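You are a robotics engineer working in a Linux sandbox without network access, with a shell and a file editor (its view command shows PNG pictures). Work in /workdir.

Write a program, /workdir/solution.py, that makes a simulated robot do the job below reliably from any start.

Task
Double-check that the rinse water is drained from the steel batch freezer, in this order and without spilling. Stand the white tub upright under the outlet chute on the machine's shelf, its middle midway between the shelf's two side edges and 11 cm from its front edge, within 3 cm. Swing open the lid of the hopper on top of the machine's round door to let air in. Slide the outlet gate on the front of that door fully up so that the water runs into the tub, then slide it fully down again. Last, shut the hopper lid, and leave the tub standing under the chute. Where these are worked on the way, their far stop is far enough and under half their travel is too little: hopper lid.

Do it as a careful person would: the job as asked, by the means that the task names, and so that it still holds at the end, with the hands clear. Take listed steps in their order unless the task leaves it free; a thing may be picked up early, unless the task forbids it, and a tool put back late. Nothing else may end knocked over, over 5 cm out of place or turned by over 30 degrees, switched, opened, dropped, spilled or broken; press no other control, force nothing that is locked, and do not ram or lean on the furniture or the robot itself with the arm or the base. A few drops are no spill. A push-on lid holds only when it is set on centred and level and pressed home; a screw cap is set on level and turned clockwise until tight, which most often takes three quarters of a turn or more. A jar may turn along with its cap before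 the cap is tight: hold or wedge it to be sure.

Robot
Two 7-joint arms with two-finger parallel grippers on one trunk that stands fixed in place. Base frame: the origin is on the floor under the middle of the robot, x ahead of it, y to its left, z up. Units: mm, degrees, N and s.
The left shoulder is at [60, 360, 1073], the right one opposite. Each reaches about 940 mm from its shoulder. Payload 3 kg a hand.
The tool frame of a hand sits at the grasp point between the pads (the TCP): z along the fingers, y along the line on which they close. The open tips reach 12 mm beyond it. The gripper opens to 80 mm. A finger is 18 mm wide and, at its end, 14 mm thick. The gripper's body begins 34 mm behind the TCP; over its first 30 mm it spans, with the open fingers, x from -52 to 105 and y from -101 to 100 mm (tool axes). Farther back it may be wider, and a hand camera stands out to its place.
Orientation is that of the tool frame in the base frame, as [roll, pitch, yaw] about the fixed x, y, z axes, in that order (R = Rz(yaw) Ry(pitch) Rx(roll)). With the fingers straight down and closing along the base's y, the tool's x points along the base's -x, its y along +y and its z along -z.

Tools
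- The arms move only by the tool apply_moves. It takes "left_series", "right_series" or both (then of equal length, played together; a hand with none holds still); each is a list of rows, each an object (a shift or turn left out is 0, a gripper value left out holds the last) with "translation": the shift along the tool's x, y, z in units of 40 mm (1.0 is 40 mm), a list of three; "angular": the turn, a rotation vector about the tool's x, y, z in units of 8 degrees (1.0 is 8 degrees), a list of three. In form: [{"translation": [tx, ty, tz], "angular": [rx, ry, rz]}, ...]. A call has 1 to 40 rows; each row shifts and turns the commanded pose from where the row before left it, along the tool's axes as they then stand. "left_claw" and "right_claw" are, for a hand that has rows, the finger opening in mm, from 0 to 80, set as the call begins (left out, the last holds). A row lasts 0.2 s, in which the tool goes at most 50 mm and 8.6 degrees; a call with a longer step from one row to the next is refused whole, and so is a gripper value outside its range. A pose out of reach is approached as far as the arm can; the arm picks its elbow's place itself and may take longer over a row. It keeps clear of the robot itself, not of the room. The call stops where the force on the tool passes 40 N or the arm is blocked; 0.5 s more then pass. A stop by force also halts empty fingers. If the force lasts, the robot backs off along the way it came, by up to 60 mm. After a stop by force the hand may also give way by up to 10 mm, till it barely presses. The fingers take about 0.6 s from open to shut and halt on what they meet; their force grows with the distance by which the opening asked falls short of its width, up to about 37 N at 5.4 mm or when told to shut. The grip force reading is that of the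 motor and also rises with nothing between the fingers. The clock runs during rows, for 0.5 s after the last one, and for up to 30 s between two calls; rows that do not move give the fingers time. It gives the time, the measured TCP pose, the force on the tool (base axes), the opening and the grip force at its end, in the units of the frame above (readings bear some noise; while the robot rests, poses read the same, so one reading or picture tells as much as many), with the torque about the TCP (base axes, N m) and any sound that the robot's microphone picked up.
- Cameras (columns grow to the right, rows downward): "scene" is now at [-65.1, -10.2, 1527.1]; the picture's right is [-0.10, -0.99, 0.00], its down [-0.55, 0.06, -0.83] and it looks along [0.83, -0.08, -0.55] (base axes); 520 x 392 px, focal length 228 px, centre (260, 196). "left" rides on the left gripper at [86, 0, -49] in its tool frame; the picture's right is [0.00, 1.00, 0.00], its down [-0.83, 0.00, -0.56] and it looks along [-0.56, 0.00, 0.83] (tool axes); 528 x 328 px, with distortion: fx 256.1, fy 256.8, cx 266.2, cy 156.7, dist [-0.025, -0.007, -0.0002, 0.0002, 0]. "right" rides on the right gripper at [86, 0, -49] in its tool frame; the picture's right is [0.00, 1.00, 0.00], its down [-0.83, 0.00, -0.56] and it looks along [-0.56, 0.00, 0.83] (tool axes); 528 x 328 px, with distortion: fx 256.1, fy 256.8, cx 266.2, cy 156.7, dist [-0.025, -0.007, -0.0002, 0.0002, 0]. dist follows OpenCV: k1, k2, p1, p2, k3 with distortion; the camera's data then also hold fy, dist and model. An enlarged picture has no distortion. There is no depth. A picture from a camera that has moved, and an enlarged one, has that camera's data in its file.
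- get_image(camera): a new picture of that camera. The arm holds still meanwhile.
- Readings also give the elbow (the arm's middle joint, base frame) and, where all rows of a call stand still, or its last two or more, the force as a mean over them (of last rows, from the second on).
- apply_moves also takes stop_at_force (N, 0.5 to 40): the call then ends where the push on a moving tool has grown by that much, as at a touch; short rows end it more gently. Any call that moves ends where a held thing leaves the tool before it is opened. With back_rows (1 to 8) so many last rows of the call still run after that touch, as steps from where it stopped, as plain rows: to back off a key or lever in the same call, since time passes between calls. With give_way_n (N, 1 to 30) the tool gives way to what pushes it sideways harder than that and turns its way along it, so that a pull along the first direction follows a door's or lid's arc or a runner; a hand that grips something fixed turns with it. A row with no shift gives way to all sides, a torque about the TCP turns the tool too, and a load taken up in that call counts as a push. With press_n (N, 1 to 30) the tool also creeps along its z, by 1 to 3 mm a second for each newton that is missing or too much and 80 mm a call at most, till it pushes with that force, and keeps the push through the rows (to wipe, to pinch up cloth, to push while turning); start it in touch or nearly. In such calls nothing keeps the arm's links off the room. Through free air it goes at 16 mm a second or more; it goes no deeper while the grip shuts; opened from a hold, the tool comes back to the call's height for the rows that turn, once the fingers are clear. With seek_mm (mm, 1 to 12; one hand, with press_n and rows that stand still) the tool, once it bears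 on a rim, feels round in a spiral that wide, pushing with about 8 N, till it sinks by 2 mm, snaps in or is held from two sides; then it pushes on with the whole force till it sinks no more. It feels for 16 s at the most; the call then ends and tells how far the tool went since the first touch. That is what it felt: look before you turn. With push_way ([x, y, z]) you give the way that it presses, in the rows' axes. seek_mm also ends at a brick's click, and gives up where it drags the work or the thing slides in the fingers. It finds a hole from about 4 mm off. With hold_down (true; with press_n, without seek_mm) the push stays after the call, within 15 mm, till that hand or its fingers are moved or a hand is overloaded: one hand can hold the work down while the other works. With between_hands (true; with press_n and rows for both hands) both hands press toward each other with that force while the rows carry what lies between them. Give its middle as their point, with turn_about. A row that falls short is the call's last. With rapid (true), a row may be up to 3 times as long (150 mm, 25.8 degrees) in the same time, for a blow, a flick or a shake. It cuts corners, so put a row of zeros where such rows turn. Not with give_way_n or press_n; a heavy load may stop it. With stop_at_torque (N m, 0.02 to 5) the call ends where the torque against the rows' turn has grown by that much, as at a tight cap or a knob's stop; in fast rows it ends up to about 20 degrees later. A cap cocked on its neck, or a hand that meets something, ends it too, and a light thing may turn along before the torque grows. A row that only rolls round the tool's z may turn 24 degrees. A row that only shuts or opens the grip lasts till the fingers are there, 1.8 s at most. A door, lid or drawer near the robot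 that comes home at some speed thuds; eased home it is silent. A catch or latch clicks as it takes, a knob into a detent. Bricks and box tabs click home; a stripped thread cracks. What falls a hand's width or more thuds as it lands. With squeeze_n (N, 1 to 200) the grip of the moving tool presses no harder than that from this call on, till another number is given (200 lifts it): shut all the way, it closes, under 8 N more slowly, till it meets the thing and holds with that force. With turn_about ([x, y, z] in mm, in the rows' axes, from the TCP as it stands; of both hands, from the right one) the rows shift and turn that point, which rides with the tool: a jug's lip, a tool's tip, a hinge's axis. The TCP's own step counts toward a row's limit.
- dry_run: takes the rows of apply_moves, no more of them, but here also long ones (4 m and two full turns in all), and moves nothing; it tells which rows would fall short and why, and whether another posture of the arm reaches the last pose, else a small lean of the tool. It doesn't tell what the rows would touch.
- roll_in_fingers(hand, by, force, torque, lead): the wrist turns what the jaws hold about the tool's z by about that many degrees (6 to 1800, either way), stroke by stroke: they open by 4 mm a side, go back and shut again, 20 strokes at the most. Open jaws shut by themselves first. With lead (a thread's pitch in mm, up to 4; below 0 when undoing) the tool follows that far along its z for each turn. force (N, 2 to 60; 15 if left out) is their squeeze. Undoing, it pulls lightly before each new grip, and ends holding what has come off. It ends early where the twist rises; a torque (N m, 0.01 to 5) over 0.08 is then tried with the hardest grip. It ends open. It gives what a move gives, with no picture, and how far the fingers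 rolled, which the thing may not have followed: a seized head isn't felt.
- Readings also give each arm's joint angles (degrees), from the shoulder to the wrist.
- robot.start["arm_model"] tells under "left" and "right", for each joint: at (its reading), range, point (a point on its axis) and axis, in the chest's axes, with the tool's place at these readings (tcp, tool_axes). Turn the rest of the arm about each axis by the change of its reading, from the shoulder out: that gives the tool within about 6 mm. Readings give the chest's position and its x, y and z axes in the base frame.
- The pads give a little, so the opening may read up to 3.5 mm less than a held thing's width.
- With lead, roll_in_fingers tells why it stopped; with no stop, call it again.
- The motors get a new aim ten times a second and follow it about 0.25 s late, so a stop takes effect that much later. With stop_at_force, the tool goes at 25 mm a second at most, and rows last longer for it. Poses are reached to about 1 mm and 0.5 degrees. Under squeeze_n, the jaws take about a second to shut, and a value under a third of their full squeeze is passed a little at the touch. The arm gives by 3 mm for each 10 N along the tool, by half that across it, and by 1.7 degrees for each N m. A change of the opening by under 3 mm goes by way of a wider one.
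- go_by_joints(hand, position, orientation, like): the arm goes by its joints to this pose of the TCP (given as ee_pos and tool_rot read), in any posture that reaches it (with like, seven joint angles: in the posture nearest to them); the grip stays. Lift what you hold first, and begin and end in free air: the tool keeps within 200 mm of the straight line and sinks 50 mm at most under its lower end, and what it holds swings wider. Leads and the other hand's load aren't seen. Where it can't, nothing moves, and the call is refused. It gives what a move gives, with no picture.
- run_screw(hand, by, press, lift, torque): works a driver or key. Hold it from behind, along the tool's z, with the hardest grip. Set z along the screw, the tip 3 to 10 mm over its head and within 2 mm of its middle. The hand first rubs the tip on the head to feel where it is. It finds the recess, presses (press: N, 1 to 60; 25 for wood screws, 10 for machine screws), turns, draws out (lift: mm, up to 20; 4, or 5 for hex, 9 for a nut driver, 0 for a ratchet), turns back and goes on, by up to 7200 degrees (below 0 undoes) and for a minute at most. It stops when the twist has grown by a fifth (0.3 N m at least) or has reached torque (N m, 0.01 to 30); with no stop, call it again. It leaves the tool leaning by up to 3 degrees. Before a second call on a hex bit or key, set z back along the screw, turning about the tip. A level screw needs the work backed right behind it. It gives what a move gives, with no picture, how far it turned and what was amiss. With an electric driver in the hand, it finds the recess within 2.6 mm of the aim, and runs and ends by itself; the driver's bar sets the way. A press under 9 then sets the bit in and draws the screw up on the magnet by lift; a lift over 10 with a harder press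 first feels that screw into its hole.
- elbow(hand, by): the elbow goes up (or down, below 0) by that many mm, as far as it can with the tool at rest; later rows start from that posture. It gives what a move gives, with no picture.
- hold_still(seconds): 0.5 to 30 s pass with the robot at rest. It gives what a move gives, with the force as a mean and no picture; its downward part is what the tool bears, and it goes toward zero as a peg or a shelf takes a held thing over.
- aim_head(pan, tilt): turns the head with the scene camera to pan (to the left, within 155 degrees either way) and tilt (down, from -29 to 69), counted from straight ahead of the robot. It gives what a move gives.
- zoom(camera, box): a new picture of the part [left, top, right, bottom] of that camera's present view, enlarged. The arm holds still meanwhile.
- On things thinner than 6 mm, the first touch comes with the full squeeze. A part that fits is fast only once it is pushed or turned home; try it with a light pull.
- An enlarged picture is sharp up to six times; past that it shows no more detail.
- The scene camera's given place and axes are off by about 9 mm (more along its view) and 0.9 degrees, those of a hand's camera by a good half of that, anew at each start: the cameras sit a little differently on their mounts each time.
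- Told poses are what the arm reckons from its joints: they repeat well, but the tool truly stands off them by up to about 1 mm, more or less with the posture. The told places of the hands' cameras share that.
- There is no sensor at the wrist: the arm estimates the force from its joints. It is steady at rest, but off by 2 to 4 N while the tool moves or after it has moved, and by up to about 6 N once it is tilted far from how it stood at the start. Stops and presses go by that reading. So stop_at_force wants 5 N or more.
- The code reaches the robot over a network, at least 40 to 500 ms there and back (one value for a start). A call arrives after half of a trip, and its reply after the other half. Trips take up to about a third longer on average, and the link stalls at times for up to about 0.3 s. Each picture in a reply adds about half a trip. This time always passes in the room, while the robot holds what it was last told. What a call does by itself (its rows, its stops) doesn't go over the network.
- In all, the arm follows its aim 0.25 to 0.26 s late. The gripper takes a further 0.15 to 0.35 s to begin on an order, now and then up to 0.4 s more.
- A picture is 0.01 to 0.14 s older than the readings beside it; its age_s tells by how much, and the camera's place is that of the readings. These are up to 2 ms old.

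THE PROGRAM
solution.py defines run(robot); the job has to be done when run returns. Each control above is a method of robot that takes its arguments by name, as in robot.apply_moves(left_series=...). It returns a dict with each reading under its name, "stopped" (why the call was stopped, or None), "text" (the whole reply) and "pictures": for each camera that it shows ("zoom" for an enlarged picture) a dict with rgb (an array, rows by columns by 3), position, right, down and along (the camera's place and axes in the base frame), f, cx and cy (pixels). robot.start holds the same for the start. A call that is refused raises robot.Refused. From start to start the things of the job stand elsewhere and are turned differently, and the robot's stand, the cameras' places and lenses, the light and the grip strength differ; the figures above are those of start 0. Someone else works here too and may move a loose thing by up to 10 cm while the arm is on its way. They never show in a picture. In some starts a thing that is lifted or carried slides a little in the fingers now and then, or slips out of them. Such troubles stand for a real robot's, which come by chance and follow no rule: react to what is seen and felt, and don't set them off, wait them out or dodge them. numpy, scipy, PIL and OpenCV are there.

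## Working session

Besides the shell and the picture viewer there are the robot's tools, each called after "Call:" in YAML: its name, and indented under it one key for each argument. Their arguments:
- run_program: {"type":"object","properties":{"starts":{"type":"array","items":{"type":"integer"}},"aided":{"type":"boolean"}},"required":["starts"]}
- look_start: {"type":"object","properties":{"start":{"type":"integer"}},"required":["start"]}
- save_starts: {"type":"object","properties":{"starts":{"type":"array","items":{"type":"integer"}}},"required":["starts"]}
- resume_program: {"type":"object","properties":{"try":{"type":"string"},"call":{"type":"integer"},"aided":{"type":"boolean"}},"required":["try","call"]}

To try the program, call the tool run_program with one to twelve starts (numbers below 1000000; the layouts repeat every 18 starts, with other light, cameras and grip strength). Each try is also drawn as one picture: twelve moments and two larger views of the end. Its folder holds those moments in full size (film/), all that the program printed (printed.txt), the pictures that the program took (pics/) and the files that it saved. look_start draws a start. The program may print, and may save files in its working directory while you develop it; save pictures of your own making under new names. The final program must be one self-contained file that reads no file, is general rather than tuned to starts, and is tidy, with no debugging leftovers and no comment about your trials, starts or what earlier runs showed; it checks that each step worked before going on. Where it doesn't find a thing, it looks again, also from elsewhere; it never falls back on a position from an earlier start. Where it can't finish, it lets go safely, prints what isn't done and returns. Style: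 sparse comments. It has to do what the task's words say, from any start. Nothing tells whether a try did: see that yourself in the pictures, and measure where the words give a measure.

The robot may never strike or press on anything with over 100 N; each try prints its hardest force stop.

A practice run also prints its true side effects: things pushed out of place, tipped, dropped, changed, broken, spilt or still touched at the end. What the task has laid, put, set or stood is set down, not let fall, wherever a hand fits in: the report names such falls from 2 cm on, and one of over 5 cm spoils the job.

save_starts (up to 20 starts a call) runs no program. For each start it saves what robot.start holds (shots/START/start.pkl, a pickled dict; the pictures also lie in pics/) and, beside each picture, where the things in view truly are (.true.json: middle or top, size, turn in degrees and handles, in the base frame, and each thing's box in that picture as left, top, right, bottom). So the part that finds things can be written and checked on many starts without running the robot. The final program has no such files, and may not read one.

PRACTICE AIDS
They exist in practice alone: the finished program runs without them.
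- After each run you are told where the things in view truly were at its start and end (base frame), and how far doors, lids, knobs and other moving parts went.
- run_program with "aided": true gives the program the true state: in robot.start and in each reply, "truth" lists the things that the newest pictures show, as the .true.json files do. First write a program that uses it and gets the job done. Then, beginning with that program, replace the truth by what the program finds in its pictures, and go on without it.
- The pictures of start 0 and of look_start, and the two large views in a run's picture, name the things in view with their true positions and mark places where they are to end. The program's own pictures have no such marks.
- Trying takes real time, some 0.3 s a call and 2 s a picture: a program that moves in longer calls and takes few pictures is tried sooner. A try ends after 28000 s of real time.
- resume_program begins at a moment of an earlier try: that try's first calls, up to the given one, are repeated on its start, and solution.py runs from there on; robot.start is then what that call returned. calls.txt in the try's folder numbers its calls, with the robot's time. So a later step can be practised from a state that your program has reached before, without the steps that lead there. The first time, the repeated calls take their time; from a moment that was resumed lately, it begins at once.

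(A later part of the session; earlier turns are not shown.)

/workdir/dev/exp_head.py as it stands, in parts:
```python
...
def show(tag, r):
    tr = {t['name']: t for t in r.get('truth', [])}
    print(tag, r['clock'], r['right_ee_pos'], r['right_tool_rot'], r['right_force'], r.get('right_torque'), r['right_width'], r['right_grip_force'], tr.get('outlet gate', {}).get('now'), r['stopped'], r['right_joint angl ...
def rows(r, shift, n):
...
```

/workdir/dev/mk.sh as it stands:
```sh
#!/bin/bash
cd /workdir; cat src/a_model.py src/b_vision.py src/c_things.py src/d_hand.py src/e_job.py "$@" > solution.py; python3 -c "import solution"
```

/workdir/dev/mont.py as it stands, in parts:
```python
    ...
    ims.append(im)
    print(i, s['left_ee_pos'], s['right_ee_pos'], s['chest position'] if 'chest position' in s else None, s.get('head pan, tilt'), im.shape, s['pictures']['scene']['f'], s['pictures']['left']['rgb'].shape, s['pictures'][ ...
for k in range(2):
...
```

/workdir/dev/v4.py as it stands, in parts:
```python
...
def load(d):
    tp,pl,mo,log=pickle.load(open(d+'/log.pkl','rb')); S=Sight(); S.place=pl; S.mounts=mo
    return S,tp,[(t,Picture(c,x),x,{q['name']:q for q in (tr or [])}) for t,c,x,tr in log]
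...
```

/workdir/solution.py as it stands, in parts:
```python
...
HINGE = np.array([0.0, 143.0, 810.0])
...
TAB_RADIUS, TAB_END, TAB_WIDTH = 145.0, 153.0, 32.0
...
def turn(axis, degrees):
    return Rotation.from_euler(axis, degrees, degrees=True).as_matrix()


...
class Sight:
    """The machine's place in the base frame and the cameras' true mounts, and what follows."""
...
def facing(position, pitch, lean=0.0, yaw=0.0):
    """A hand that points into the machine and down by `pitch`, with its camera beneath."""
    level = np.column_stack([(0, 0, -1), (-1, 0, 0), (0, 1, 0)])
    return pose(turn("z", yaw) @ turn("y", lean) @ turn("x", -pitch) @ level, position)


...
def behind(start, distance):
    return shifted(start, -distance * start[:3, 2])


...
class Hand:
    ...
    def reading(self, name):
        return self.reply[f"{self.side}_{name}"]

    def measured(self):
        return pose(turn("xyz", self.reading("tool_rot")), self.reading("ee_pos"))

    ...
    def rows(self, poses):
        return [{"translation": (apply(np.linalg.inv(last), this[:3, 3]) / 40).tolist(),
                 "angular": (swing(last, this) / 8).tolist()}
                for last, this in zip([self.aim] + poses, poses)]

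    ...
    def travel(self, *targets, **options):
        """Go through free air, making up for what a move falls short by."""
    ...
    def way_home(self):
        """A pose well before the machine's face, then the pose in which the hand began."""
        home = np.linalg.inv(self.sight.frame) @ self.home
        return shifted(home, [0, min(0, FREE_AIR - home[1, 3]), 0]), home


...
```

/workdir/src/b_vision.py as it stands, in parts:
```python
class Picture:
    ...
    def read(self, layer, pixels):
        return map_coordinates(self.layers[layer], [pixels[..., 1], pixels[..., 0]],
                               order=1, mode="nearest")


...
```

```bash
cd /workdir; for s in 114 117; do echo == $s; grep -n "drain\|let_go" runs/030_start$s/trace.txt | sed -e 's/q\[[^]]*\]//' -e 's/\[(array.*//' -e "s/('hopper', 102.0), //" | grep -v "water" | cut -c1-200; done; for s in 113 110 118 119; do echo == $s;  grep -n "drain" runs/030_start$s/trace.txt | sed -e 's/q\[[^]]*\]//' -e 's/\[(array.*//' -e "s/('hopper', 102.0), //" | tail -9 | head -6 | cut -c1-200; done; echo; grep -n "shut_lid" runs/030_start118/trace.txt | sed -e 's/\[(array.*//' | cut -c1-260
```

```text
== 114
66:108.4 drain/gate_height r [   0.8 -131.8  760. ] F[-1.8 -3.7 -1.8] w80.0/0.1    [('outlet', -0.0), ('barrel', 0.0)] 
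67:109.5 drain/gate_height/look hold_still 
68:   pic13 drain/gate_height/look right [('outlet', -0.0), ('barrel', 0.0)] 
69:   pic14 drain/check_tub/tub_offset/zoom scene [('outlet', -0.0), ('barrel', 0.0)] 
70:113.8 drain/work_gate r [   1.2 -131.9  759.8] F[-3.3 -1.6 -3.1] w32.0/0.2    [('outlet', -0.0), ('barrel', 0.0)] 
71:115.5 drain/work_gate r [ 60.5 -56.6 724.7] F[ 0.1 -3.3 -2.2] w29.8/0.0    [('outlet', -0.0), ('barrel', 0.0)] 
72:118.4 drain/work_gate r [ 60.5  -2.5 699.7] F[-1.1 -3.9  0.8] w29.8/0.0    [('outlet', -0.0), ('barrel', 0.0)] 
73:121.8 drain/work_gate/set_claw r [ 59.4  -2.2 699.4] F[-4.1 -7.1 -0.6] w9.4/11.4    [('outlet', -0.0), ('barrel', 0.0)] 
74:123.4 drain/work_gate/set_claw r [ 59.4  -2.2 699.4] F[-3.6 -4.3  0.2] w9.1/28.9    [('outlet', -0.0), ('barrel', 0.0)] 
75:   pic15 drain/work_gate/tub_offset/zoom scene [('outlet', -0.0), ('barrel', 0.0)] 
76:126.5 drain/work_gate/slide_gate r [ 59.8  -2.5 755.2] F[ -5.2  -1.3 -15.9] w9.1/28.8    [('outlet', 55.5), ('barrel', 0.1)] 
77:127.7 drain/work_gate/slide_gate r [ 59.7  -2.5 757.1] F[ -5.9  -2.5 -15.9] w9.1/29.3    [('outlet', 57.5), ('barrel', 0.1)] 
78:128.9 drain/work_gate/slide_gate r [ 59.8  -2.5 759.2] F[ -3.5  -4.2 -15.9] w9.1/29.0    [('outlet', 59.4), ('barrel', 0.1)] 
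79:130.1 drain/work_gate/slide_gate r [ 59.8  -2.5 761.1] F[ -4.   -3.  -16.6] w9.1/29.0    [('outlet', 61.6), ('barrel', 0.1)] 
80:131.2 drain/work_gate/slide_gate r [ 59.8  -2.5 761.5] F[ -5.2  -3.5 -19.6] w9.1/29.2    [('outlet', 62.0), ('barrel', 0.1)] 
81:132.2 drain/work_gate/slide_gate r [ 59.8  -2.5 761.5] F[ -5.   -4.  -12.4] w9.1/29.0    [('outlet', 62.0), ('barrel', 0.1)] 
88:153.4 drain/work_gate/slide_gate r [ 60.5  -3.2 712.3] F[-5.  -4.3  3.9] w9.1/29.2    [('outlet', 12.6), ('barrel', 0.3)] 
89:154.5 drain/work_gate/slide_gate r [ 60.5  -3.1 710. ] F[-5.9 -4.9  3.7] w9.1/29.2    [('outlet', 10.2), ('barrel', 0.3)] 
90:155.7 drain/work_gate/slide_gate r [ 60.5  -2.9 708.2] F[-6.2 -3.8  2.9] w9.1/28.2    [('outlet', 8.5), ('barrel', 0.3)] 
91:156.9 drain/work_gate/slide_gate r [ 60.3  -3.  705.4] F[-4.7 -4.9  2.6] w9.1/29.0    [('outlet', 5.6), ('barrel', 0.4)] 
92:158.1 drain/work_gate/slide_gate r [ 60.8  -3.1 703.6] F[-7.1 -6.4  1.9] w9.1/28.7    [('outlet', 4.0), ('barrel', 0.4)] 
93:159.2 drain/work_gate/slide_gate r [ 60.7  -3.1 701.7] F[-4.8 -5.9  3.9] w9.1/29.1    [('outlet', 2.1), ('barrel', 0.4)] 
94:160.4 drain/work_gate/slide_gate r [ 60.7  -3.  699.5] F[-4.8 -3.8  2. ] w9.1/29.3   ['thud'] [('outlet', -0.0), ('barrel', 0.4)] 
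95:161.6 drain/work_gate/slide_gate r [ 60.7  -3.  699.5] F[-6.2 -3.3  6.8] w9.1/29.1    [('outlet', -0.0), ('barrel', 0.4)] 
96:162.8 drain/work_gate/slide_gate r [ 60.8  -2.9 699.4] F[-7.2 -4.1 13.8] w9.1/29.4    [('outlet', -0.0), ('barrel', 0.4)] 
97:163.9 drain/work_gate/slide_gate r [ 60.8  -2.9 699.3] F[-8.  -5.6 20.6] w9.1/29.0    [('outlet', -0.0), ('barrel', 0.4)] 
98:164.7 drain/work_gate/slide_gate r [ 60.8  -2.9 699.3] F[-6.4 -5.4 13.8] w9.1/29.0    [('outlet', -0.0), ('barrel', 0.4)] 
99:167.5 drain/work_gate r [ 60.7  -1.3 689.7] F[-0.1 -0.1  1.9] w29.6/0.0    [('outlet', -0.0), ('barrel', 0.5)] 
100:169.1 drain/work_gate/set_claw r [ 60.7  -1.3 689.7] F[-0.2 -0.1  1.9] w29.6/0.0    [('outlet', -0.0), ('barrel', 0.5)] 
101:170.0 drain/work_gate r [ 59.3  -4.1 691. ] F[-1.8 -1.3  0.2] w29.6/0.1  stopped in row 2 (right hand): the force on the tool passed its limit at 40 N (the readings are from after the stop); the c
102:172.0 let_go/set_claw r [ 59.3  -4.1 691. ] F[-2.1 -2.8 -1.6] w49.8/0.0    [('outlet', -0.0), ('barrel', 0.8)] 
103:174.8 let_go r [ 60.  -49.3 711.3] F[-0.9 -1.6 -1.8] w49.8/0.0    [('outlet', -0.0), ('barrel', 0.8)] 
104:179.4 let_go r [  60.1 -150.4  712.3] F[-2.9 -2.8 -1.3] w49.8/0.1    [('outlet', -0.0), ('barrel', 0.8)] 
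== 117
60:112.6 drain/gate_height r [  -0.2 -131.   760.5] F[ 0.3 -1.3 -3.3] w80.1/0.2    [('outlet', -0.0), ('barrel', 0.0)] 
61:114.0 drain/gate_height/look hold_still 
62:   pic13 drain/gate_height/look right [('outlet', -0.0), ('barrel', 0.0)] 
63:   pic14 drain/check_tub/tub_offset/zoom scene [('outlet', -0.0), ('barrel', 0.0)] 
64:119.3 drain/work_gate r [  -0.1 -131.1  760.6] F[ 0.6 -0.8 -3.9] w31.2/0.0    [('outlet', -0.0), ('barrel', 0.0)] 
65:120.8 drain/work_gate r [ 59.5 -57.  725.4] F[-0.8 -0.9 -4.2] w30.0/0.1    [('outlet', -0.0), ('barrel', 0.0)] 
66:124.1 drain/work_gate r [ 59.9  -2.6 700.5] F[ 0.7 -1.3 -3. ] w30.0/0.0    [('outlet', -0.0), ('barrel', 0.0)] 
67:127.4 drain/work_gate/set_claw r [ 60.1  -2.5 700.5] F[ 0.4  0.2 -3. ] w9.6/3.9    [('outlet', -0.0), ('barrel', -0.0)] 
68:129.2 drain/work_gate/set_claw r [ 60.   -2.5 700.4] F[ 0.4 -0.3 -4.2] w9.0/25.0    [('outlet', -0.0), ('barrel', 0.0)] 
69:   pic15 drain/work_gate/tub_offset/zoom scene [('outlet', -0.0), ('barrel', 0.0)] 
70:133.1 drain/work_gate/slide_gate r [ 60.1  -2.4 755.6] F[  2.3   1.9 -17.1] w9.0/25.6    [('outlet', 54.9), ('barrel', 0.0)] 
71:134.7 drain/work_gate/slide_gate r [ 60.1  -2.4 757.3] F[  0.8   1.3 -16.8] w9.0/25.2    [('outlet', 56.7), ('barrel', 0.0)] 
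72:136.1 drain/work_gate/slide_gate r [ 60.   -2.5 759.3] F[  1.1   1.5 -17.7] w9.0/25.7    [('outlet', 58.8), ('barrel', 0.0)] 
73:137.6 drain/work_gate/slide_gate r [ 60.2  -2.3 762.4] F[  1.1   2.8 -16.8] w9.0/25.6    [('outlet', 61.7), ('barrel', 0.0)] 
74:139.0 drain/work_gate/slide_gate r [ 60.2  -2.4 762.8] F[  1.3   2.8 -21.7] w9.0/25.2    [('outlet', 62.0), ('barrel', 0.0)] 
75:140.1 drain/work_gate/slide_gate r [ 60.2  -2.4 762.8] F[  0.5   3.6 -16.3] w9.0/25.8    [('outlet', 62.0), ('barrel', 0.0)] 
82:163.9 drain/work_gate/slide_gate r [ 60.3  -3.  711.1] F[ 0.1  2.5 -0.2] w9.3/26.1    [('outlet', 10.0), ('barrel', 0.1)] 
83:165.3 drain/work_gate/slide_gate r [ 60.4  -2.9 709.7] F[0.4 2.8 0.3] w9.3/25.5    [('outlet', 8.4), ('barrel', 0.1)] 
84:166.8 drain/work_gate/slide_gate r [ 60.5  -2.9 707.5] F[0.6 1.8 0.2] w9.3/25.6    [('outlet', 6.5), ('barrel', 0.2)] 
85:168.3 drain/work_gate/slide_gate r [ 60.5  -2.9 705.3] F[2.1 2.2 1. ] w9.3/26.3    [('outlet', 4.3), ('barrel', 0.2)] 
86:169.8 drain/work_gate/slide_gate r [ 60.7  -2.7 703.3] F[ 0.1  2.6 -0.4] w9.3/25.5    [('outlet', 2.2), ('barrel', 0.2)] 
87:171.2 drain/work_gate/slide_gate r [ 60.5  -3.  701.6] F[0.1 3.5 0.1] w9.3/26.4    [('outlet', 0.4), ('barrel', 0.2)] 
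88:172.7 drain/work_gate/slide_gate r [ 60.5  -2.9 701.2] F[0.9 3.3 5.3] w9.3/25.7    [('outlet', -0.0), ('barrel', 0.2)] 
89:174.2 drain/work_gate/slide_gate r [ 60.6  -3.  701.2] F[0.2 2.8 9.8] w9.3/25.9    [('outlet', -0.0), ('barrel', 0.2)] 
90:175.7 drain/work_gate/slide_gate r [ 60.6  -3.  701.1] F[ 0.6  4.  14.6] w9.3/26.7    [('outlet', -0.0), ('barrel', 0.2)] 
91:177.2 drain/work_gate/slide_gate r [ 60.8  -2.9 700.3] F[-0.1  3.1 16.4] w9.3/25.7    [('outlet', -0.0), ('barrel', 0.2)] 
92:178.7 drain/work_gate/slide_gate r [ 60.6  -3.4 697.4] F[-0.5  0.1 17.5] w9.3/25.7    [('outlet', -0.0), ('barrel', 0.2)] 
93:180.2 drain/work_gate/slide_gate r [ 60.5  -3.6 696.3] F[-1.9 -0.6 17.3] w9.3/25.9    [('outlet', -0.0), ('barrel', 0.2)] 
94:181.7 drain/work_gate/slide_gate r [ 60.4  -3.5 695.8] F[-1.7 -0.  22. ] w9.3/26.2    [('outlet', -0.0), ('barrel', 0.2)] 
95:182.9 drain/work_gate/slide_gate r [ 60.4  -3.5 695.8] F[-1.1 -1.2 11.1] w9.3/25.9    [('outlet', -0.0), ('barrel', 0.2)] 
96:186.0 drain/work_gate r [ 62.4  -3.2 690.9] F[2.2 0.8 9.7] w29.7/0.1    [('outlet', -0.0), ('barrel', 0.1)] 
97:187.9 drain/work_gate/set_claw r [ 62.4  -3.2 690.9] F[2.5 0.8 9.8] w29.7/0.1    [('outlet', -0.0), ('barrel', 0.1)] 
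98:189.2 drain/work_gate r [ 60.7  -7.  692.6] F[-0.3 -0.3 -4.2] w33.0/0.0  stopped in row 2 (right hand): the force on the tool passed its limit at 40 N (the readings are from after the stop); the co
99:191.4 let_go/set_claw r [ 60.6  -6.7 691.8] F[ 0.  -0.4 -3.7] w52.8/0.1    [('outlet', -0.0), ('barrel', 0.8)] 
100:194.3 let_go r [ 60.7 -52.5 713.4] F[-1.2 -0.5 -4.6] w52.8/0.0    [('outlet', -0.0), ('barrel', 0.8)] 
101:199.1 let_go r [  60.2 -149.7  713.3] F[-0.   0.8 -3.6] w52.8/0.2    [('outlet', -0.0), ('barrel', 0.8)] 
== 113
96:178.1 drain/work_gate/slide_gate r [ 60.6  -0.8 698.4] F[-4.9 -4.2 19.1] w8.7/44.2    [('outlet', -0.0), ('barrel', 0.4)] 
97:179.6 drain/work_gate/slide_gate r [ 60.7  -0.7 698.2] F[-4.9 -5.8 25.2] w8.7/43.9    [('outlet', -0.0), ('barrel', 0.4)] 
98:181.1 drain/work_gate/slide_gate r [ 60.6  -0.6 698.1] F[-5.4 -5.4 12. ] w8.7/43.9    [('outlet', -0.0), ('barrel', 0.4)] 
99:184.3 drain/work_gate r [ 61.4   0.8 690.5] F[0.8 1.9 4.3] w29.6/0.0    [('outlet', 1.9), ('barrel', 0.6)] 
100:186.0 drain/work_gate/set_claw r [ 61.4   0.8 690.4] F[0.8 2.3 3.7] w29.6/0.0    [('outlet', 1.8), ('barrel', 0.6)] 
101:187.5 drain/work_gate r [ 60.2 -54.1 713.4] F[-2.2 -0.4  0.1] w29.6/0.1    [('outlet', -0.0), ('barrel', 0.8)] 
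== 110
96:164.4 drain/work_gate/slide_gate r [ 59.4  -3.9 701.7] F[ 0.5 -0.2 15.6] w9.4/21.8    [('outlet', -0.0), ('barrel', 0.1)] 
97:165.5 drain/work_gate/slide_gate r [ 59.4  -3.9 701.7] F[ 1.  -0.8 21. ] w9.4/21.6    [('outlet', -0.0), ('barrel', 0.1)] 
98:166.3 drain/work_gate/slide_gate r [ 59.4  -3.9 701.7] F[ 0.9 -0.6 12.2] w9.4/21.7    [('outlet', -0.0), ('barrel', 0.1)] 
99:169.1 drain/work_gate r [ 59.   -3.6 692.1] F[ 0.4 -1.5  2.4] w30.1/0.0    [('outlet', -0.0), ('barrel', 0.1)] 
100:170.7 drain/work_gate/set_claw r [ 59.   -3.6 692.1] F[ 0.3 -1.8  1.9] w30.1/0.0    [('outlet', -0.0), ('barrel', 0.1)] 
101:172.2 drain/work_gate r [ 59.  -57.9 717.1] F[-0.4 -0.3  1.6] w30.1/0.1    [('outlet', -0.0), ('barrel', 0.1)] 
== 118
106:191.9 drain/work_gate/slide_gate r [ 60.6  -3.3 700.7] F[-2.8  5.  16.2] w9.2/34.6    [('outlet', -0.0), ('barrel', 0.4)] 
107:193.3 drain/work_gate/slide_gate r [ 60.6  -3.3 700.7] F[-3.1  5.2 21.4] w9.2/35.0    [('outlet', -0.0), ('barrel', 0.4)] 
108:194.2 drain/work_gate/slide_gate r [ 60.6  -3.3 700.6] F[-3.4  4.7 16.7] w9.2/35.0    [('outlet', -0.0), ('barrel', 0.4)] 
109:197.1 drain/work_gate r [ 60.8  -2.  689. ] F[-0.6  6.2  1.8] w30.0/0.1    [('outlet', -0.0), ('barrel', 0.5)] 
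110:198.8 drain/work_gate/set_claw r [ 60.8  -2.  689. ] F[-1.3  5.9  0.5] w30.0/0.1    [('outlet', -0.0), ('barrel', 0.5)] 
111:200.5 drain/work_gate r [ 61.  -56.3 714.2] F[-0.4  7.1  0. ] w30.0/0.0    [('outlet', -0.0), ('barrel', 0.7)] 
== 119
96:159.1 drain/work_gate/slide_gate r [ 59.8  -0.9 699.3] F[ 4.6  1.7 16.9] w9.4/28.3    [('outlet', -0.0), ('barrel', 0.2)] 
97:160.3 drain/work_gate/slide_gate r [ 59.7  -0.8 699.3] F[ 5.3  1.9 22.1] w9.4/28.1    [('outlet', -0.0), ('barrel', 0.2)] 
98:161.2 drain/work_gate/slide_gate r [ 59.7  -0.9 699.2] F[ 2.4  4.  14.5] w9.4/27.8    [('outlet', -0.0), ('barrel', 0.2)] 
99:164.0 drain/work_gate r [ 60.2   0.1 689.1] F[1.1 1.3 0.7] w30.4/0.2    [('outlet', -0.0), ('barrel', 0.2)] 
100:165.6 drain/work_gate/set_claw r [ 60.2   0.1 689.1] F[1.1 1.1 0.9] w30.4/0.1    [('outlet', -0.0), ('barrel', 0.2)] 
101:166.9 drain/work_gate r [ 60.7 -54.  713.9] F[ 0.6  1.  -0.8] w30.4/0.0    [('outlet', -0.0), ('barrel', 0.4)] 

115:204.8 shut_lid/lid_angle r [   0.4 -151.4  879.5] F[-2.1  5.7  0.2] w79.9/0.0 q[ 49 -26 -20 119  14  28 -27]   [('hopper', 102.0), ('outlet', -0.0), ('barrel', 0.7)] 
116:206.0 shut_lid/lid_angle/look hold_still 
117:   pic20 shut_lid/lid_angle/look right [('hopper', 102.0), ('outlet', -0.0), ('barrel', 0.7)] 
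118:209.4 shut_lid/swing_lid/bring/park r [ 191.7 -316.   776.7] F[-1.6  1.3 -1.8] w79.9/0.1 q[ 25  -7 -23  91  -2  95   2]   [('hopper', 102.0), ('outlet', -0.0)] 
119:210.3 shut_lid/swing_lid/bring/park r [ 191.4 -315.8  776.7] F[ 0.7  0.8 -0.7] w79.9/0.1 q[ 25  -7 -23  91  -2  95   2]   [('hopper', 102.0), ('outlet', -0.0)] 
120:213.2 shut_lid/swing_lid/bring l [-402.1 -150.4  775.8] F[-0.2 -1.3  0.9] w48.1/0.0 q[  6 -50  18 123  14 105  21]   [('hopper', 102.0), ('outlet', -0.0)] 
121:216.3 shut_lid/swing_lid l [ -19.3 -101.   880.6] F[ 0.4 -3.9 -0.2] w48.1/0.0 q[-86 -38 104  55 -12  85  63]   [('hopper', 102.0), ('outlet', -0.0), ('barrel', 0.7)] 
122:218.2 shut_lid/swing_lid l [-12.3 110.2 951.8] F[-1.1 -4.9 -1. ] w48.1/0.1 q[-96 -43  91  70 -30  44  70]   [('hopper', 102.0), ('outlet', -0.0)] 
123:222.3 shut_lid/swing_lid l [ -0.2 167.8 952.1] F[-1.3 -4.4 -0.6] w48.1/0.0 q[-110  -45   98   60  -26   42   66]   [('hopper', 102.0), ('outlet', -0.0)] 
124:225.4 shut_lid/swing_lid/set_claw l [ -1.1 169.  952.2] F[-4.5 -4.9  0.3] w32.2/6.6 q[-110  -45   98   61  -26   42   66]   [('hopper', 102.0), ('outlet', -0.0)] 
125:234.2 shut_lid/swing_lid l [  4.3   6.2 871.4] F[14.1 -1.  -1.7] w23.3/6.9 q[-92 -38 104  64 -17  68  63]   [('hopper', 20.1), ('outlet', -0.0), ('barrel', -0.0)] 
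126:235.7 shut_lid/swing_lid l [ -0.4   4.9 867.1] F[-0.8 -4.3 -0.9] w11.1/0.2 q[-91 -37 103  65 -17  68  63] stopped in row 4 (left hand): the held thing left the tool; the commanded pose is now the measured one ['thud'] [('hopper', -0.0), ('outlet', -0.0), (
127:237.9 shut_lid/swing_lid/set_claw l [ -0.1   4.7 867.1] F[-0.4 -5.4 -0.6] w47.7/0.1 q[-91 -38 103  65 -17  68  63]   [('hopper', -0.0), ('outlet', -0.0), ('barrel', 0.0)] 
128:239.5 shut_lid/swing_lid l [-11.2 -47.7 895.1] F[-0.1 -3.3 -1.1] w47.7/0.1 q[-87 -38 102  60 -16  76  63]   [('hopper', -0.0), ('outlet', -0.0), ('barrel', 0.0)] 
129:240.6 shut_lid/swing_lid l [ -20.6 -101.7  880.5] F[-0.8 -4.3 -0.2] w47.7/0.1 q[-85 -38 104  56 -12  85  63]   [('hopper', -0.0), ('outlet', -0.0), ('barrel', 0.0)] 
130:243.7 shut_lid/lid_angle/bring/park l [-404.  -149.6  776.4] F[-0.1 -0.2  0.4] w47.7/0.0 q[  7 -50  17 123  14 105  22]   [('hopper', -0.0), ('outlet', -0.0)] 
131:245.8 shut_lid/lid_angle/bring/park l [-402.8  109.5  775.4] F[-1.1 -0.2  1.7] w47.7/0.1 q[  0 -27   0 111   0  96   0]   [('hopper', -0.0), ('outlet', -0.0)] 
132:246.7 shut_lid/lid_angle/bring r [ 191.5 -315.8  776.8] F[-1.3  1.5  0. ] w79.9/0.1 q[ 24  -6 -23  91  -2  95   2]   [('hopper', -0.0), ('outlet', -0.0)] 
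133:249.6 shut_lid/lid_angle r [   1.8 -151.6  880.6] F[-0.1  5.1 -0.8] w79.9/0.1 q[ 46 -26 -17 119  18  29 -30]   [('hopper', -0.0), ('outlet', -0.0), ('barrel', 0.0)] 
134:250.8 shut_lid/lid_angle/look hold_still 
135:   pic21 shut_lid/lid_angle/look right [('hopper', -0.0), ('outlet', -0.0), ('barrel', 0.0)] 
```

```bash
cd /workdir && cat > dev/lidlag.py <<'EOF'
import re, glob, numpy as np
for d in sorted(glob.glob('runs/0[2-9]*/trace.txt')):
    out = []
    L = open(d).read().split('\n')
    for i, l in enumerate(L):
        m = re.match(r'\S+ (open|shut)_lid/swing_lid/set_claw ([lr]) .* w(3[0-4]\.\d)(\S*)', l)
        if m:
            row = [m[1], m[2], m[3] + m[4]]
            for k in (0, 1, 2):
                n = re.match(r"\S+ \S+ [lr] \[([^\]]*)\] F\[([^\]]*)\] w([\d.]+).*'hopper', ([-\d.]+)\)", L[i + k])
                if not n: continue
                p = np.array(n[1].split(), float); a = float(n[4])
                tab = np.array([143 - 145 * np.cos(np.radians(a)), 810 + 145 * np.sin(np.radians(a))])
                pitch = np.radians(35 * max(0, 1 - a / 100))
                z = np.array([np.cos(pitch), -np.sin(pitch)]); up = np.array([np.sin(pitch), np.cos(pitch)])
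                row.append(f"{a:5.1f}: in {(tab - p[1:]) @ z:4.1f} up {(tab - p[1:]) @ up:5.1f} w{n[3]} Fx{float(n[2].split()[0]):5.1f} |")
            print(d.split('/')[1].ljust(13), *row)
EOF
python3 dev/lidlag.py
```

```text
021_start10   open l 34.5  -0.0: in  6.6 up  -1.0 w34.5 Fx  6.2 |  75.4: in  5.2 up  -5.0 w32.2 Fx 12.2 | 101.9: in  4.6 up  -2.5 w32.0 Fx  8.6 |
021_start10   shut l 32.2 101.8: in  6.0 up  -2.1 w32.2 Fx  9.1 |  26.1: in  7.9 up   2.3 w33.8 Fx  9.2 |   0.8: in  7.2 up   3.7 w34.5 Fx  3.0 |
021_start11   open r 31.9  -0.0: in  4.1 up   1.9 w31.9 Fx  0.8 |  77.0: in  4.6 up   1.1 w31.9 Fx  1.8 | 102.0: in  5.6 up   1.0 w31.9 Fx  5.3 |
021_start11   shut r 31.9 101.8: in  5.7 up   1.2 w31.9 Fx  0.4 |  24.2: in  4.1 up  -0.0 w31.9 Fx  1.3 |  -0.0: in  4.6 up   0.9 w31.9 Fx  3.1 |
021_start13   open r 31.9  -0.0: in  3.3 up  -0.2 w31.9 Fx -1.1 |  77.0: in  3.0 up  -0.1 w31.9 Fx  0.9 | 102.0: in  3.7 up   0.6 w31.9 Fx -2.7 |
021_start13   shut r 31.9 102.0: in  3.4 up  -0.4 w31.9 Fx -0.8 |  24.3: in  2.9 up  -1.5 w31.9 Fx  2.5 |  -0.0: in  4.1 up  -1.5 w31.9 Fx  2.7 |
021_start7    open r 32.0  -0.0: in  7.2 up  -0.1 w32.0 Fx  0.4 |  77.1: in  6.7 up  -1.9 w32.0 Fx -1.3 | 102.0: in  6.0 up  -2.0 w32.0 Fx -4.2 |
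021_start7    shut r 32.0 102.0: in  7.0 up  -1.6 w32.0 Fx  0.2 |  24.7: in  6.9 up  -1.0 w32.0 Fx -3.1 |  -0.0: in  7.2 up  -0.1 w32.0 Fx  1.8 |
022_start15   open r 32.0  -0.0: in  5.2 up  -1.1 w32.0 Fx -0.2 |  77.0: in  5.3 up  -2.6 w32.0 Fx  0.1 | 102.0: in  4.6 up  -2.5 w31.9 Fx -2.5 |
022_start15   shut r 31.9 102.0: in  5.4 up  -3.7 w31.9 Fx -0.8 |  24.9: in  5.4 up  -2.5 w32.0 Fx  4.5 |  -0.0: in  5.7 up  -1.5 w31.9 Fx  4.9 |
022_start17   open r 32.0  -0.0: in  6.5 up   0.9 w32.0 Fx -2.0 |  77.0: in  6.1 up  -0.7 w32.0 Fx -0.9 | 102.0: in  6.2 up  -1.0 w32.0 Fx -3.7 |
022_start17   shut r 32.0 102.0: in  6.9 up  -0.9 w32.0 Fx -2.0 |  25.2: in  6.7 up   1.2 w32.0 Fx  2.4 |  -0.0: in  5.7 up   2.4 w32.0 Fx  1.0 |
022_start19   open r 31.9   0.0: in  6.3 up   1.5 w31.9 Fx  0.3 |  76.7: in  5.6 up  -0.8 w31.9 Fx  2.4 | 102.0: in  5.8 up  -0.4 w31.9 Fx  3.2 |
022_start19   shut r 31.9 102.0: in  6.1 up  -0.1 w31.9 Fx  4.9 |  24.6: in  5.5 up   0.1 w31.9 Fx  7.5 |  -0.0: in  5.9 up   1.2 w31.9 Fx  7.5 |
022_start21   open r 31.9  -0.0: in  4.7 up   0.5 w31.9 Fx -1.6 |  76.7: in  4.6 up  -1.2 w31.9 Fx -0.8 | 102.0: in  4.1 up  -0.9 w31.9 Fx -3.1 |
022_start21   shut r 31.9 102.0: in  5.4 up  -1.0 w31.9 Fx  1.2 |  24.1: in  4.7 up  -2.1 w31.9 Fx  1.3 |  -0.0: in  5.7 up  -1.2 w31.9 Fx  4.9 |
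022_start26   open r 32.0  -0.0: in  3.7 up  -0.6 w32.0 Fx -2.1 |  76.9: in  2.9 up  -0.9 w32.0 Fx -1.4 | 102.0: in  3.4 up  -0.2 w32.0 Fx -4.0 |
022_start26   shut r 31.9 101.9: in  3.7 up  -1.3 w31.9 Fx -2.8 |  24.4: in  4.2 up  -3.0 w32.0 Fx  1.3 |  -0.0: in  5.3 up  -1.8 w32.0 Fx  1.7 |
022_start32   open l 32.0  -0.0: in  5.5 up   1.8 w32.0 Fx  2.2 |  77.1: in  6.6 up   0.2 w32.0 Fx  1.1 | 102.0: in  6.4 up  -0.4 w32.0 Fx  2.0 |
022_start32   shut l 32.0 102.0: in  8.3 up  -1.1 w32.0 Fx  1.7 |  26.2: in  9.7 up   2.8 w32.0 Fx  3.3 |   0.4: in  7.8 up   4.5 w32.0 Fx  2.6 |
025_start110  open r 32.0  -0.0: in  4.8 up   0.2 w32.0 Fx  2.6 |  77.5: in  5.5 up  -0.4 w32.0 Fx  2.8 | 102.0: in  5.4 up  -1.1 w32.0 Fx  0.1 |
025_start110  shut r 31.8 102.0: in  5.5 up  -1.1 w31.8 Fx  3.0 |  23.8: in  4.0 up  -2.0 w31.8 Fx  2.5 |  -0.0: in  5.4 up  -1.1 w32.0 Fx  3.2 |
025_start113  open r 31.9  -0.0: in  0.8 up  -0.3 w31.9 Fx  0.1 |  77.3: in  1.8 up   1.1 w31.9 Fx -1.6 | 102.0: in  1.7 up   1.1 w31.9 Fx -2.7 |
025_start113  shut r 31.9 102.0: in  2.3 up   1.2 w31.9 Fx -0.8 |  25.4: in  1.2 up   1.7 w31.9 Fx  6.4 |   0.7: in  0.5 up   2.5 w31.9 Fx  2.6 |
025_start114  open r 31.9   0.0: in  5.4 up   0.6 w31.9 Fx -4.0 |  76.6: in  4.9 up  -1.4 w32.0 Fx -7.4 | 102.0: in  4.4 up  -0.7 w31.9 Fx -7.9 |
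025_start114  shut r 31.9 102.0: in  5.6 up   0.8 w31.9 Fx -4.1 |  24.8: in  4.3 up   0.3 w32.0 Fx  2.3 |  -0.0: in  4.4 up   1.2 w32.0 Fx  2.0 |
030_start110  open r 32.0/8.8  -0.0: in  5.5 up   0.0 w32.0 Fx  1.8 |  77.0: in  5.7 up  -1.3 w32.0 Fx  2.6 | 102.0: in  6.1 up  -1.6 w32.0 Fx  1.7 |
030_start110  shut r 32.0/8.7 101.9: in  6.8 up  -0.6 w32.0 Fx  3.9 |  23.6: in  4.7 up  -1.7 w32.0 Fx  3.0 |  -0.0: in  6.8 up  -0.6 w31.8 Fx  3.6 |
030_start113  open r 31.9/9.4  -0.0: in  1.3 up  -0.1 w31.9 Fx -3.3 |  77.8: in  2.2 up   1.5 w31.9 Fx -5.4 | 102.0: in  2.0 up   0.9 w31.9 Fx -6.2 |
030_start113  shut r 31.9/9.2 102.0: in  1.8 up   1.0 w31.9 Fx -4.5 |  25.3: in  1.5 up   0.9 w31.9 Fx  5.1 |   0.3: in  0.6 up   1.8 w31.9 Fx  1.3 |
030_start114  open r 32.0/8.6  -0.0: in  4.8 up   0.6 w32.0 Fx -1.6 |  76.7: in  4.0 up  -0.4 w32.0 Fx -5.0 | 102.0: in  4.9 up  -0.2 w32.0 Fx -6.4 |
030_start117  open r 32.1/10.1  -0.0: in  4.2 up   0.3 w32.1 Fx  3.5 |  77.4: in  4.8 up  -0.2 w32.1 Fx  2.0 | 102.0: in  4.4 up  -0.2 w31.8 Fx  1.6 |
030_start118  shut l 32.2/6.6 102.0: in  4.1 up  -0.4 w32.2 Fx -4.5 |  20.1: in  6.0 up  -9.9 w23.3 Fx 14.1 |  -0.0: in 27.1 up -50.7 w11.1 Fx -0.8 |
030_start119  open r 32.0/7.8  -0.0: in  2.4 up  -0.5 w32.0 Fx  1.7 |  77.4: in  3.1 up   0.9 w32.0 Fx  1.4 | 102.0: in  3.2 up   0.8 w31.9 Fx  2.8 |
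030_start119  shut r 31.9/8.7 101.9: in  2.6 up   0.9 w31.9 Fx  2.1 |  25.0: in  1.7 up   0.1 w32.0 Fx  5.1 |  -0.0: in  2.0 up   0.1 w32.0 Fx  4.0 |
```

```bash
cd /workdir && grep -n "open_lid\|dry" runs/030_start118/trace.txt | sed -e 's/\[(array.*//' | sed -n '5,60p' | cut -c1-250; grep -h -c "swing_lid l\|swing_lid r" runs/0[23]*/trace.txt | tr '\n' ' '; grep -n "yaw" src/e_job.py
```

```text
49:77.3 open_lid/lid_angle r [   0.8 -152.4  880. ] F[ 0.6  4.5 -0.4] w79.9/0.0 q[ 53 -27 -23 119  11  28 -25]   [('hopper', -0.0), ('outlet', -0.0), ('barrel', 0.0)] 
50:78.5 open_lid/lid_angle/look hold_still 
51:   pic10 open_lid/lid_angle/look right [('hopper', -0.0), ('outlet', -0.0), ('barrel', 0.0)] 
52:   pic11 open_lid/check_tub/tub_offset/zoom scene [('hopper', -0.0), ('outlet', -0.0), ('barrel', 0.0)] 
53:   dry right hand would fall short: row 11 (row 11: the arm is stretched; short by 21.0 mm and 2.0 degrees; no clear posture reaches the last pose from here)
54:   dry right hand would fall short: row 11 (row 11: the arm is stretched; short by 18.0 mm and 2.0 degrees; no clear posture reaches the last pose from here)
55:82.6 open_lid/plan_lid/park r [ 191.7 -316.3  776.1] F[-1.   1.6  1.2] w79.9/0.1 q[ 28  -7 -26  91  -3  95   2]   [('hopper', -0.0), ('outlet', -0.0)] 
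56:83.5 open_lid/plan_lid/park r [ 191.1 -316.   776.4] F[-0.9  0.4 -1. ] w79.9/0.1 q[ 28  -7 -26  91  -3  95   2]   [('hopper', -0.0), ('outlet', -0.0)] 
57:   dry every row is in reach
58:85.8 open_lid/swing_lid/bring l [-403.5 -150.9  775.5] F[-1.1  0.8  0.8] w79.9/0.1 q[  5 -50  18 123  14 105  21]   [('hopper', -0.0), ('outlet', -0.0)] 
59:89.0 open_lid/swing_lid l [ -20.2 -100.6  880.9] F[-0.3 -3.5 -1. ] w48.1/0.0 q[-86 -38 104  55 -12  85  63]   [('hopper', -0.0), ('outlet', -0.0), ('barrel', 0.0)] 
60:90.1 open_lid/swing_lid l [-10.  -53.6 847.1] F[-1.3 -3.7 -1.6] w48.1/0.0 q[-85 -37 103  65 -12  76  64]   [('hopper', -0.0), ('outlet', -0.0), ('barrel', 0.0)] 
61:93.4 open_lid/swing_lid l [  0.2  -5.3 812.7] F[-1.1 -3.7  0.7] w48.1/0.1 q[-88 -36 105  71 -13  69  64]   [('hopper', -0.0), ('outlet', -0.0), ('barrel', 0.0)] 
62:96.3 open_lid/swing_lid/set_claw l [ -1.5  -5.  812.9] F[-4.5 -4.7 -0.7] w35.1/10.3 q[-88 -36 104  71 -13  69  64]   [('hopper', 0.1), ('outlet', -0.0), ('barrel', 0.1)] 
63:105.6 open_lid/swing_lid l [ -2.7 108.6 951. ] F[-7.6 -5.1 -4.2] w32.2/9.4 q[-104  -43   98   59  -21   53   61]   [('hopper', 80.8), ('outlet', -0.0)] 
64:114.3 open_lid/swing_lid l [ -4.9 162.2 953.3] F[-25.2 -25.6  -5.4] w28.5/9.1 q[-108  -45   96   62  -24   42   66]   [('hopper', 102.0), ('outlet', -0.0)] 
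65:117.2 open_lid/swing_lid/set_claw l [ -5.2 162.  953.2] F[-1.  -5.4 -0.9] w48.1/0.0 q[-107  -45   95   63  -24   41   67]   [('hopper', 102.0), ('outlet', -0.0)] 
66:118.9 open_lid/swing_lid l [-12.8 112.8 951.5] F[-2.3 -4.7 -1.7] w48.1/0.0 q[-96 -45  89  70 -27  42  68]   [('hopper', 102.0), ('outlet', -0.0)] 
67:120.8 open_lid/swing_lid l [ -19.9 -101.1  880.9] F[ 0.  -3.  -1.3] w48.1/0.1 q[-85 -39 102  56 -10  85  62]   [('hopper', 102.0), ('outlet', -0.0), ('barrel', -0.0)] 
68:124.5 open_lid/lid_angle/bring/park l [-402.3 -151.4  776.3] F[-1.9 -1.3  0.4] w48.1/0.0 q[  5 -50  18 123  14 105  21]   [('hopper', 102.0), ('outlet', -0.0)] 
69:127.3 open_lid/lid_angle/bring/park l [-403.5  107.8  776. ] F[-0.2 -0.6  0.1] w48.1/0.1 q[ -1 -27   1 111   1  96   0]   [('hopper', 102.0), ('outlet', -0.0)] 
70:128.2 open_lid/lid_angle/bring r [ 191.5 -315.9  776.5] F[-1.6  0.2 -0.5] w79.9/0.2 q[ 28  -7 -26  91  -3  95   2]   [('hopper', 102.0), ('outlet', -0.0)] 
71:131.2 open_lid/lid_angle r [   0.4 -151.8  879.7] F[0.1 5.1 0.6] w79.9/0.1 q[ 51 -27 -21 119  13  28 -26]   [('hopper', 102.0), ('outlet', -0.0), ('barrel', -0.0)] 
72:132.3 open_lid/lid_angle/look hold_still 
73:   pic12 open_lid/lid_angle/look right [('hopper', 102.0), ('outlet', -0.0), ('barrel', -0.0)] 
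14 14 14 14 14 14 14 14 14 14 39 35 44 14 14 14 14 14 7 7 14 14 10:def tab_pose(angle, yaw):
13:    return behind(facing(tab, 35 * max(0, 1 - angle / 100), yaw=yaw), 4)
163:        """The hand and its yaw that get the lid farthest open, and how far."""
166:            for hand, yaw in ((self.hand, 0), (self.hand, 10), (other, 12)):
169:                yaw *= np.sign(hand.shoulder[0])
170:                way = [hand.way_home()[0], behind(tab_pose(0, yaw), 120)]
171:                if hand.reaches(way + [tab_pose(part, yaw) for part in np.linspace(0, angle, 9)]):
172:                    return hand, yaw, angle - 1
177:        hand, yaw, _ = self.lid_plan
178:        outside = behind(tab_pose(0, yaw), 120)
179:        self.bring(hand).travel(outside, behind(tab_pose(start, yaw), 60), claw=48)
180:        if (hand.move(tab_pose(start, yaw), 5, stop_at_force=8)
183:            hand.follow([tab_pose(angle, yaw) for angle in arc])
```

```bash
cd /workdir && grep -n "" runs/030_start118/calls.txt | sed -n 52,60p; dev/mk.sh; cat >> solution.py <<'EOF'

def tp2(angle, yaw, power):
    tab = HINGE + turn("x", -angle) @ [0, -TAB_RADIUS, 0]
    share = min(1, max(0, angle / 100))
    return behind(facing(tab, 35 * (1 - share), yaw=yaw * share ** power), 4)
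def run(robot):
    S = Sight(); S.place = np.array([660.0, -2.0, 530.0, -45.0])
    class H(Hand):
        def __init__(s, side):
            s.robot, s.sight, s.side, s.reply = robot, S, side, robot.start
            s.home = s.commanded = s.measured()
    hand = H('left')
    for yaw, power in ((0, 1), (-4, 1), (-8, 1), (-12, 0), (-12, 1), (-12, 2), (-12, 3), (-16, 2)):
        for top in (104,):
            way = [hand.way_home()[0], behind(tp2(0, yaw, power), 120)] + [tp2(a, yaw, power) for a in np.linspace(0, top, 13)]
            print(yaw, power, top, robot.dry_run(left_series=hand.rows(way))['text'][:230])
EOF
```

```text
52:52 79.0 s zoom
53:53 79.4 s dry_run
54:54 79.6 s dry_run
55:55 82.6 s apply_moves
56:56 83.5 s apply_moves
57:57 83.8 s dry_run
58:58 85.8 s apply_moves
59:59 89.0 s apply_moves
60:60 90.1 s apply_moves
```

Call:
resume_program:
  try: "030_start118"
  call: 3
  aided: true

```text
start 118: the program ran to its end; ended at 7 s after 8 calls; force stops 0; side effects: none; picture: runs/031_start118/film.png
truly, at the start (base frame, mm): short white ice cream tub middle [648.0, 48.0, 638.0], turned -163.0 degrees; batch freezer shelf top [660.0, -2.0, 530.0], turned -45.0 degrees; hopper lid middle [712.0, 50.0, 1340.0], turned to -0.0 degrees (shut 0.0, open 102.0); outlet gate middle [705.0, 43.0, 1074.0], slid to -0.0 (shut 0.0, open 62.0); upper left door latch middle [679.0, 189.0, 1229.0], turned to -0.0 degrees (shut 0.0, open 110.0); blue pack of wipes middle [739.0, 322.0, 1439.0], turned -35.0 degrees; model ice cream cone middle [764.0, 194.0, 1450.0], turned -45.0 degrees; lower left door latch middle [679.0, 189.0, 985.0], turned to -0.0 degrees (shut 0.0, open 110.0)
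truly, at the end (base frame, mm): short white ice cream tub middle [648.0, 48.0, 638.0], turned -163.0 degrees; batch freezer shelf top [660.0, -2.0, 530.0], turned -45.0 degrees; hopper lid middle [712.0, 50.0, 1340.0], turned to -0.0 degrees (shut 0.0, open 102.0); outlet gate middle [705.0, 43.0, 1074.0], slid to -0.0 (shut 0.0, open 62.0); upper left door latch middle [679.0, 189.0, 1229.0], turned to -0.0 degrees (shut 0.0, open 110.0); blue pack of wipes middle [739.0, 322.0, 1439.0], turned -35.0 degrees; model ice cream cone middle [764.0, 194.0, 1450.0], turned -45.0 degrees; lower left door latch middle [679.0, 189.0, 985.0], turned to -0.0 degrees (shut 0.0, open 110.0)
truly, parts that move: hopper lid turns from 0 (shut) to 102 (open) degrees: -0 at the start, -0 to -0 on the way, -0 at the end; outlet gate slides from 0 (shut) to 62 (open) mm: -0 at the start, -0 to -0 on the way, -0 at the end; upper left door latch turns from 0 (shut) to 110 (open) degrees: -0 at the start, -0 to -0 on the way, -0 at the end; lower left door latch turns from 0 (shut) to 110 (open) degrees: -0 at the start, -0 to -0 on the way, -0 at the end
0 1 104 left hand would fall short: row 2, 3, 8, 9, 10, 11, 12 (row 2: the arm is stretched; short by 33.0 mm and 5.0 degrees; another posture of the arm reaches the last pose)
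-4 1 104 left hand would fall short: row 2, 3 (row 2: the arm is stretched; short by 33.0 mm and 5.0 degrees; another posture of the arm reaches the last pose)
-8 1 104 left hand would fall short: row 2, 3 (row 2: the arm is stretched; short by 33.0 mm and 5.0 degrees; another posture of the arm reaches the last pose)
-12 0 104 every row is in reach
-12 1 104 left hand would fall short: row 2, 3 (row 2: the arm is stretched; short by 33.0 mm and 5.0 degrees; another posture of the arm reaches the last pose)
-12 2 104 left hand would fall short: row 2, 3 (row 2: the arm is stretched; short by 33.0 mm and 5.0 degrees; another posture of the arm reaches the last pose)
-12 3 104 left hand would fall short: row 2, 3 (row 2: the arm is stretched; short by 33.0 mm and 5.0 degrees; another posture of the arm reaches the last pose)
-16 2 104 left hand would fall short: row 2, 3 (row 2: the arm is stretched; short by 33.0 mm and 5.0 degrees; another posture of the arm reaches the last pose)
```

```bash
cd /workdir && dev/mk.sh; cat >> solution.py <<'EOF'

def tp2(angle, yaw, pitch):
    tab = HINGE + turn("x", -angle) @ [0, -TAB_RADIUS, 0]
    share = min(1, max(0, angle / 100))
    return behind(facing(tab, pitch * (1 - share), yaw=yaw * share), 4)
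def run(robot):
    S = Sight()
    class H(Hand):
        def __init__(s, side):
            s.robot, s.sight, s.side, s.reply = robot, S, side, robot.start
            s.home = s.commanded = s.measured()
    for dx, dy in ((0, 0), (8, -8)):
      S.place = np.array([660.0 + dx, -2.0 + dy, 530.0, -45.0])
      hand = H('left')
      for yaw, pitch in ((-8, 28), (-8, 24), (-8, 20), (-12, 20), (-8, 16), (-12, 16), (-12, 12)):
        way = [hand.way_home()[0], behind(tp2(0, yaw, pitch), 120)] + [tp2(a, yaw, pitch) for a in np.linspace(0, 104, 13)]
        print(dx, yaw, pitch, robot.dry_run(left_series=hand.rows(way))['text'][:130])
EOF
```

```text
(no output)
```

Call:
resume_program:
  try: "030_start118"
  call: 3
  aided: true

```text
start 118: the program ran to its end; ended at 8 s after 14 calls; force stops 0; side effects: none; picture: runs/032_start118/film.png
truly, at the start (base frame, mm): short white ice cream tub middle [648.0, 48.0, 638.0], turned -163.0 degrees; batch freezer shelf top [660.0, -2.0, 530.0], turned -45.0 degrees; hopper lid middle [712.0, 50.0, 1340.0], turned to -0.0 degrees (shut 0.0, open 102.0); outlet gate middle [705.0, 43.0, 1074.0], slid to -0.0 (shut 0.0, open 62.0); upper left door latch middle [679.0, 189.0, 1229.0], turned to -0.0 degrees (shut 0.0, open 110.0); blue pack of wipes middle [739.0, 322.0, 1439.0], turned -35.0 degrees; model ice cream cone middle [764.0, 194.0, 1450.0], turned -45.0 degrees; lower left door latch middle [679.0, 189.0, 985.0], turned to -0.0 degrees (shut 0.0, open 110.0)
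truly, at the end (base frame, mm): short white ice cream tub middle [648.0, 48.0, 638.0], turned -163.0 degrees; batch freezer shelf top [660.0, -2.0, 530.0], turned -45.0 degrees; hopper lid middle [712.0, 50.0, 1340.0], turned to -0.0 degrees (shut 0.0, open 102.0); outlet gate middle [705.0, 43.0, 1074.0], slid to -0.0 (shut 0.0, open 62.0); upper left door latch middle [679.0, 189.0, 1229.0], turned to -0.0 degrees (shut 0.0, open 110.0); blue pack of wipes middle [739.0, 322.0, 1439.0], turned -35.0 degrees; model ice cream cone middle [764.0, 194.0, 1450.0], turned -45.0 degrees; lower left door latch middle [679.0, 189.0, 985.0], turned to -0.0 degrees (shut 0.0, open 110.0)
truly, parts that move: hopper lid turns from 0 (shut) to 102 (open) degrees: -0 at the start, -0 to -0 on the way, -0 at the end; outlet gate slides from 0 (shut) to 62 (open) mm: -0 at the start, -0 to -0 on the way, -0 at the end; upper left door latch turns from 0 (shut) to 110 (open) degrees: -0 at the start, -0 to -0 on the way, -0 at the end; lower left door latch turns from 0 (shut) to 110 (open) degrees: -0 at the start, -0 to -0 on the way, -0 at the end
0 -8 28 left hand would fall short: row 2, 3 (row 2: the arm would meet the other arm; short by 32.0 mm and 6.0 degrees; another posture o
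0 -8 24 left hand would fall short: row 2, 3 (row 2: the arm would meet the other arm; short by 38.0 mm and 7.0 degrees; another posture o
0 -8 20 left hand would fall short: row 2, 3 (row 2: the arm would meet the other arm; short by 40.0 mm and 8.0 degrees; another posture o
0 -12 20 left hand would fall short: row 2, 3 (row 2: the arm would meet the other arm; short by 40.0 mm and 8.0 degrees; another posture o
0 -8 16 left hand would fall short: row 2, 3 (row 2: the arm would meet the other arm; short by 38.0 mm and 8.0 degrees; another posture o
0 -12 16 left hand would fall short: row 2, 3 (row 2: the arm would meet the other arm; short by 38.0 mm and 8.0 degrees; another posture o
0 -12 12 every row is in reach
8 -8 28 left hand would fall short: row 2, 3 (row 2: the arm would meet the other arm; short by 40.0 mm and 7.0 degrees; another posture o
8 -8 24 left hand would fall short: row 2, 3 (row 2: the arm would meet the other arm; short by 46.0 mm and 9.0 degrees; another posture o
8 -8 20 left hand would fall short: row 2, 3 (row 2: the arm would meet the other arm; short by 49.0 mm and 9.0 degrees; another posture o
8 -12 20 left hand would fall short: row 2, 3 (row 2: the arm would meet the other arm; short by 49.0 mm and 9.0 degrees; another posture o
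8 -8 16 left hand would fall short: row 2, 3 (row 2: the arm would meet the other arm; short by 49.0 mm and 9.0 degrees; another posture o
8 -12 16 left hand would fall short: row 2, 3 (row 2: the arm would meet the other arm; short by 49.0 mm and 9.0 degrees; another posture o
8 -12 12 every row is in reach
```

```bash
cd /workdir && python3 - <<'EOF'
import pickle, glob
print(sorted({(tuple(round(v, -1) for v in s['left_ee_pos']), tuple(round(v, -1) for v in s['right_ee_pos'])) for s in (pickle.load(open(p, 'rb')) for p in glob.glob('shots/*/start.pkl'))}))
s = open('solution.py').read()
s = s.replace("    for dx, dy in ((0, 0), (8, -8)):\n", "    S.place = np.array([660.0, -2.0, 530.0, -45.0]); r = H('right'); t = r.home.copy(); t[0, 3] = 340; r.travel(np.linalg.inv(S.frame) @ t); print(r.reading('ee_pos'), r.reading('joint angles'))\n    for dx, dy in ((0, 0), (8, -8)):\n")
s = s.replace("((-8, 28), (-8, 24), (-8, 20), (-12, 20), (-8, 16), (-12, 16), (-12, 12))", "((-8, 35), (-8, 28), (-8, 24), (-8, 20), (-12, 24), (-12, 20), (0, 20))")
open('solution.py', 'w').write(s)
EOF
```

```text
[((340.0, 360.0, 1310.0), (570.0, -360.0, 1310.0)), ((450.0, 360.0, 1310.0), (570.0, -360.0, 1310.0)), ((570.0, 360.0, 1310.0), (340.0, -360.0, 1310.0)), ((570.0, 360.0, 1310.0), (570.0, -360.0, 1310.0))]
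```

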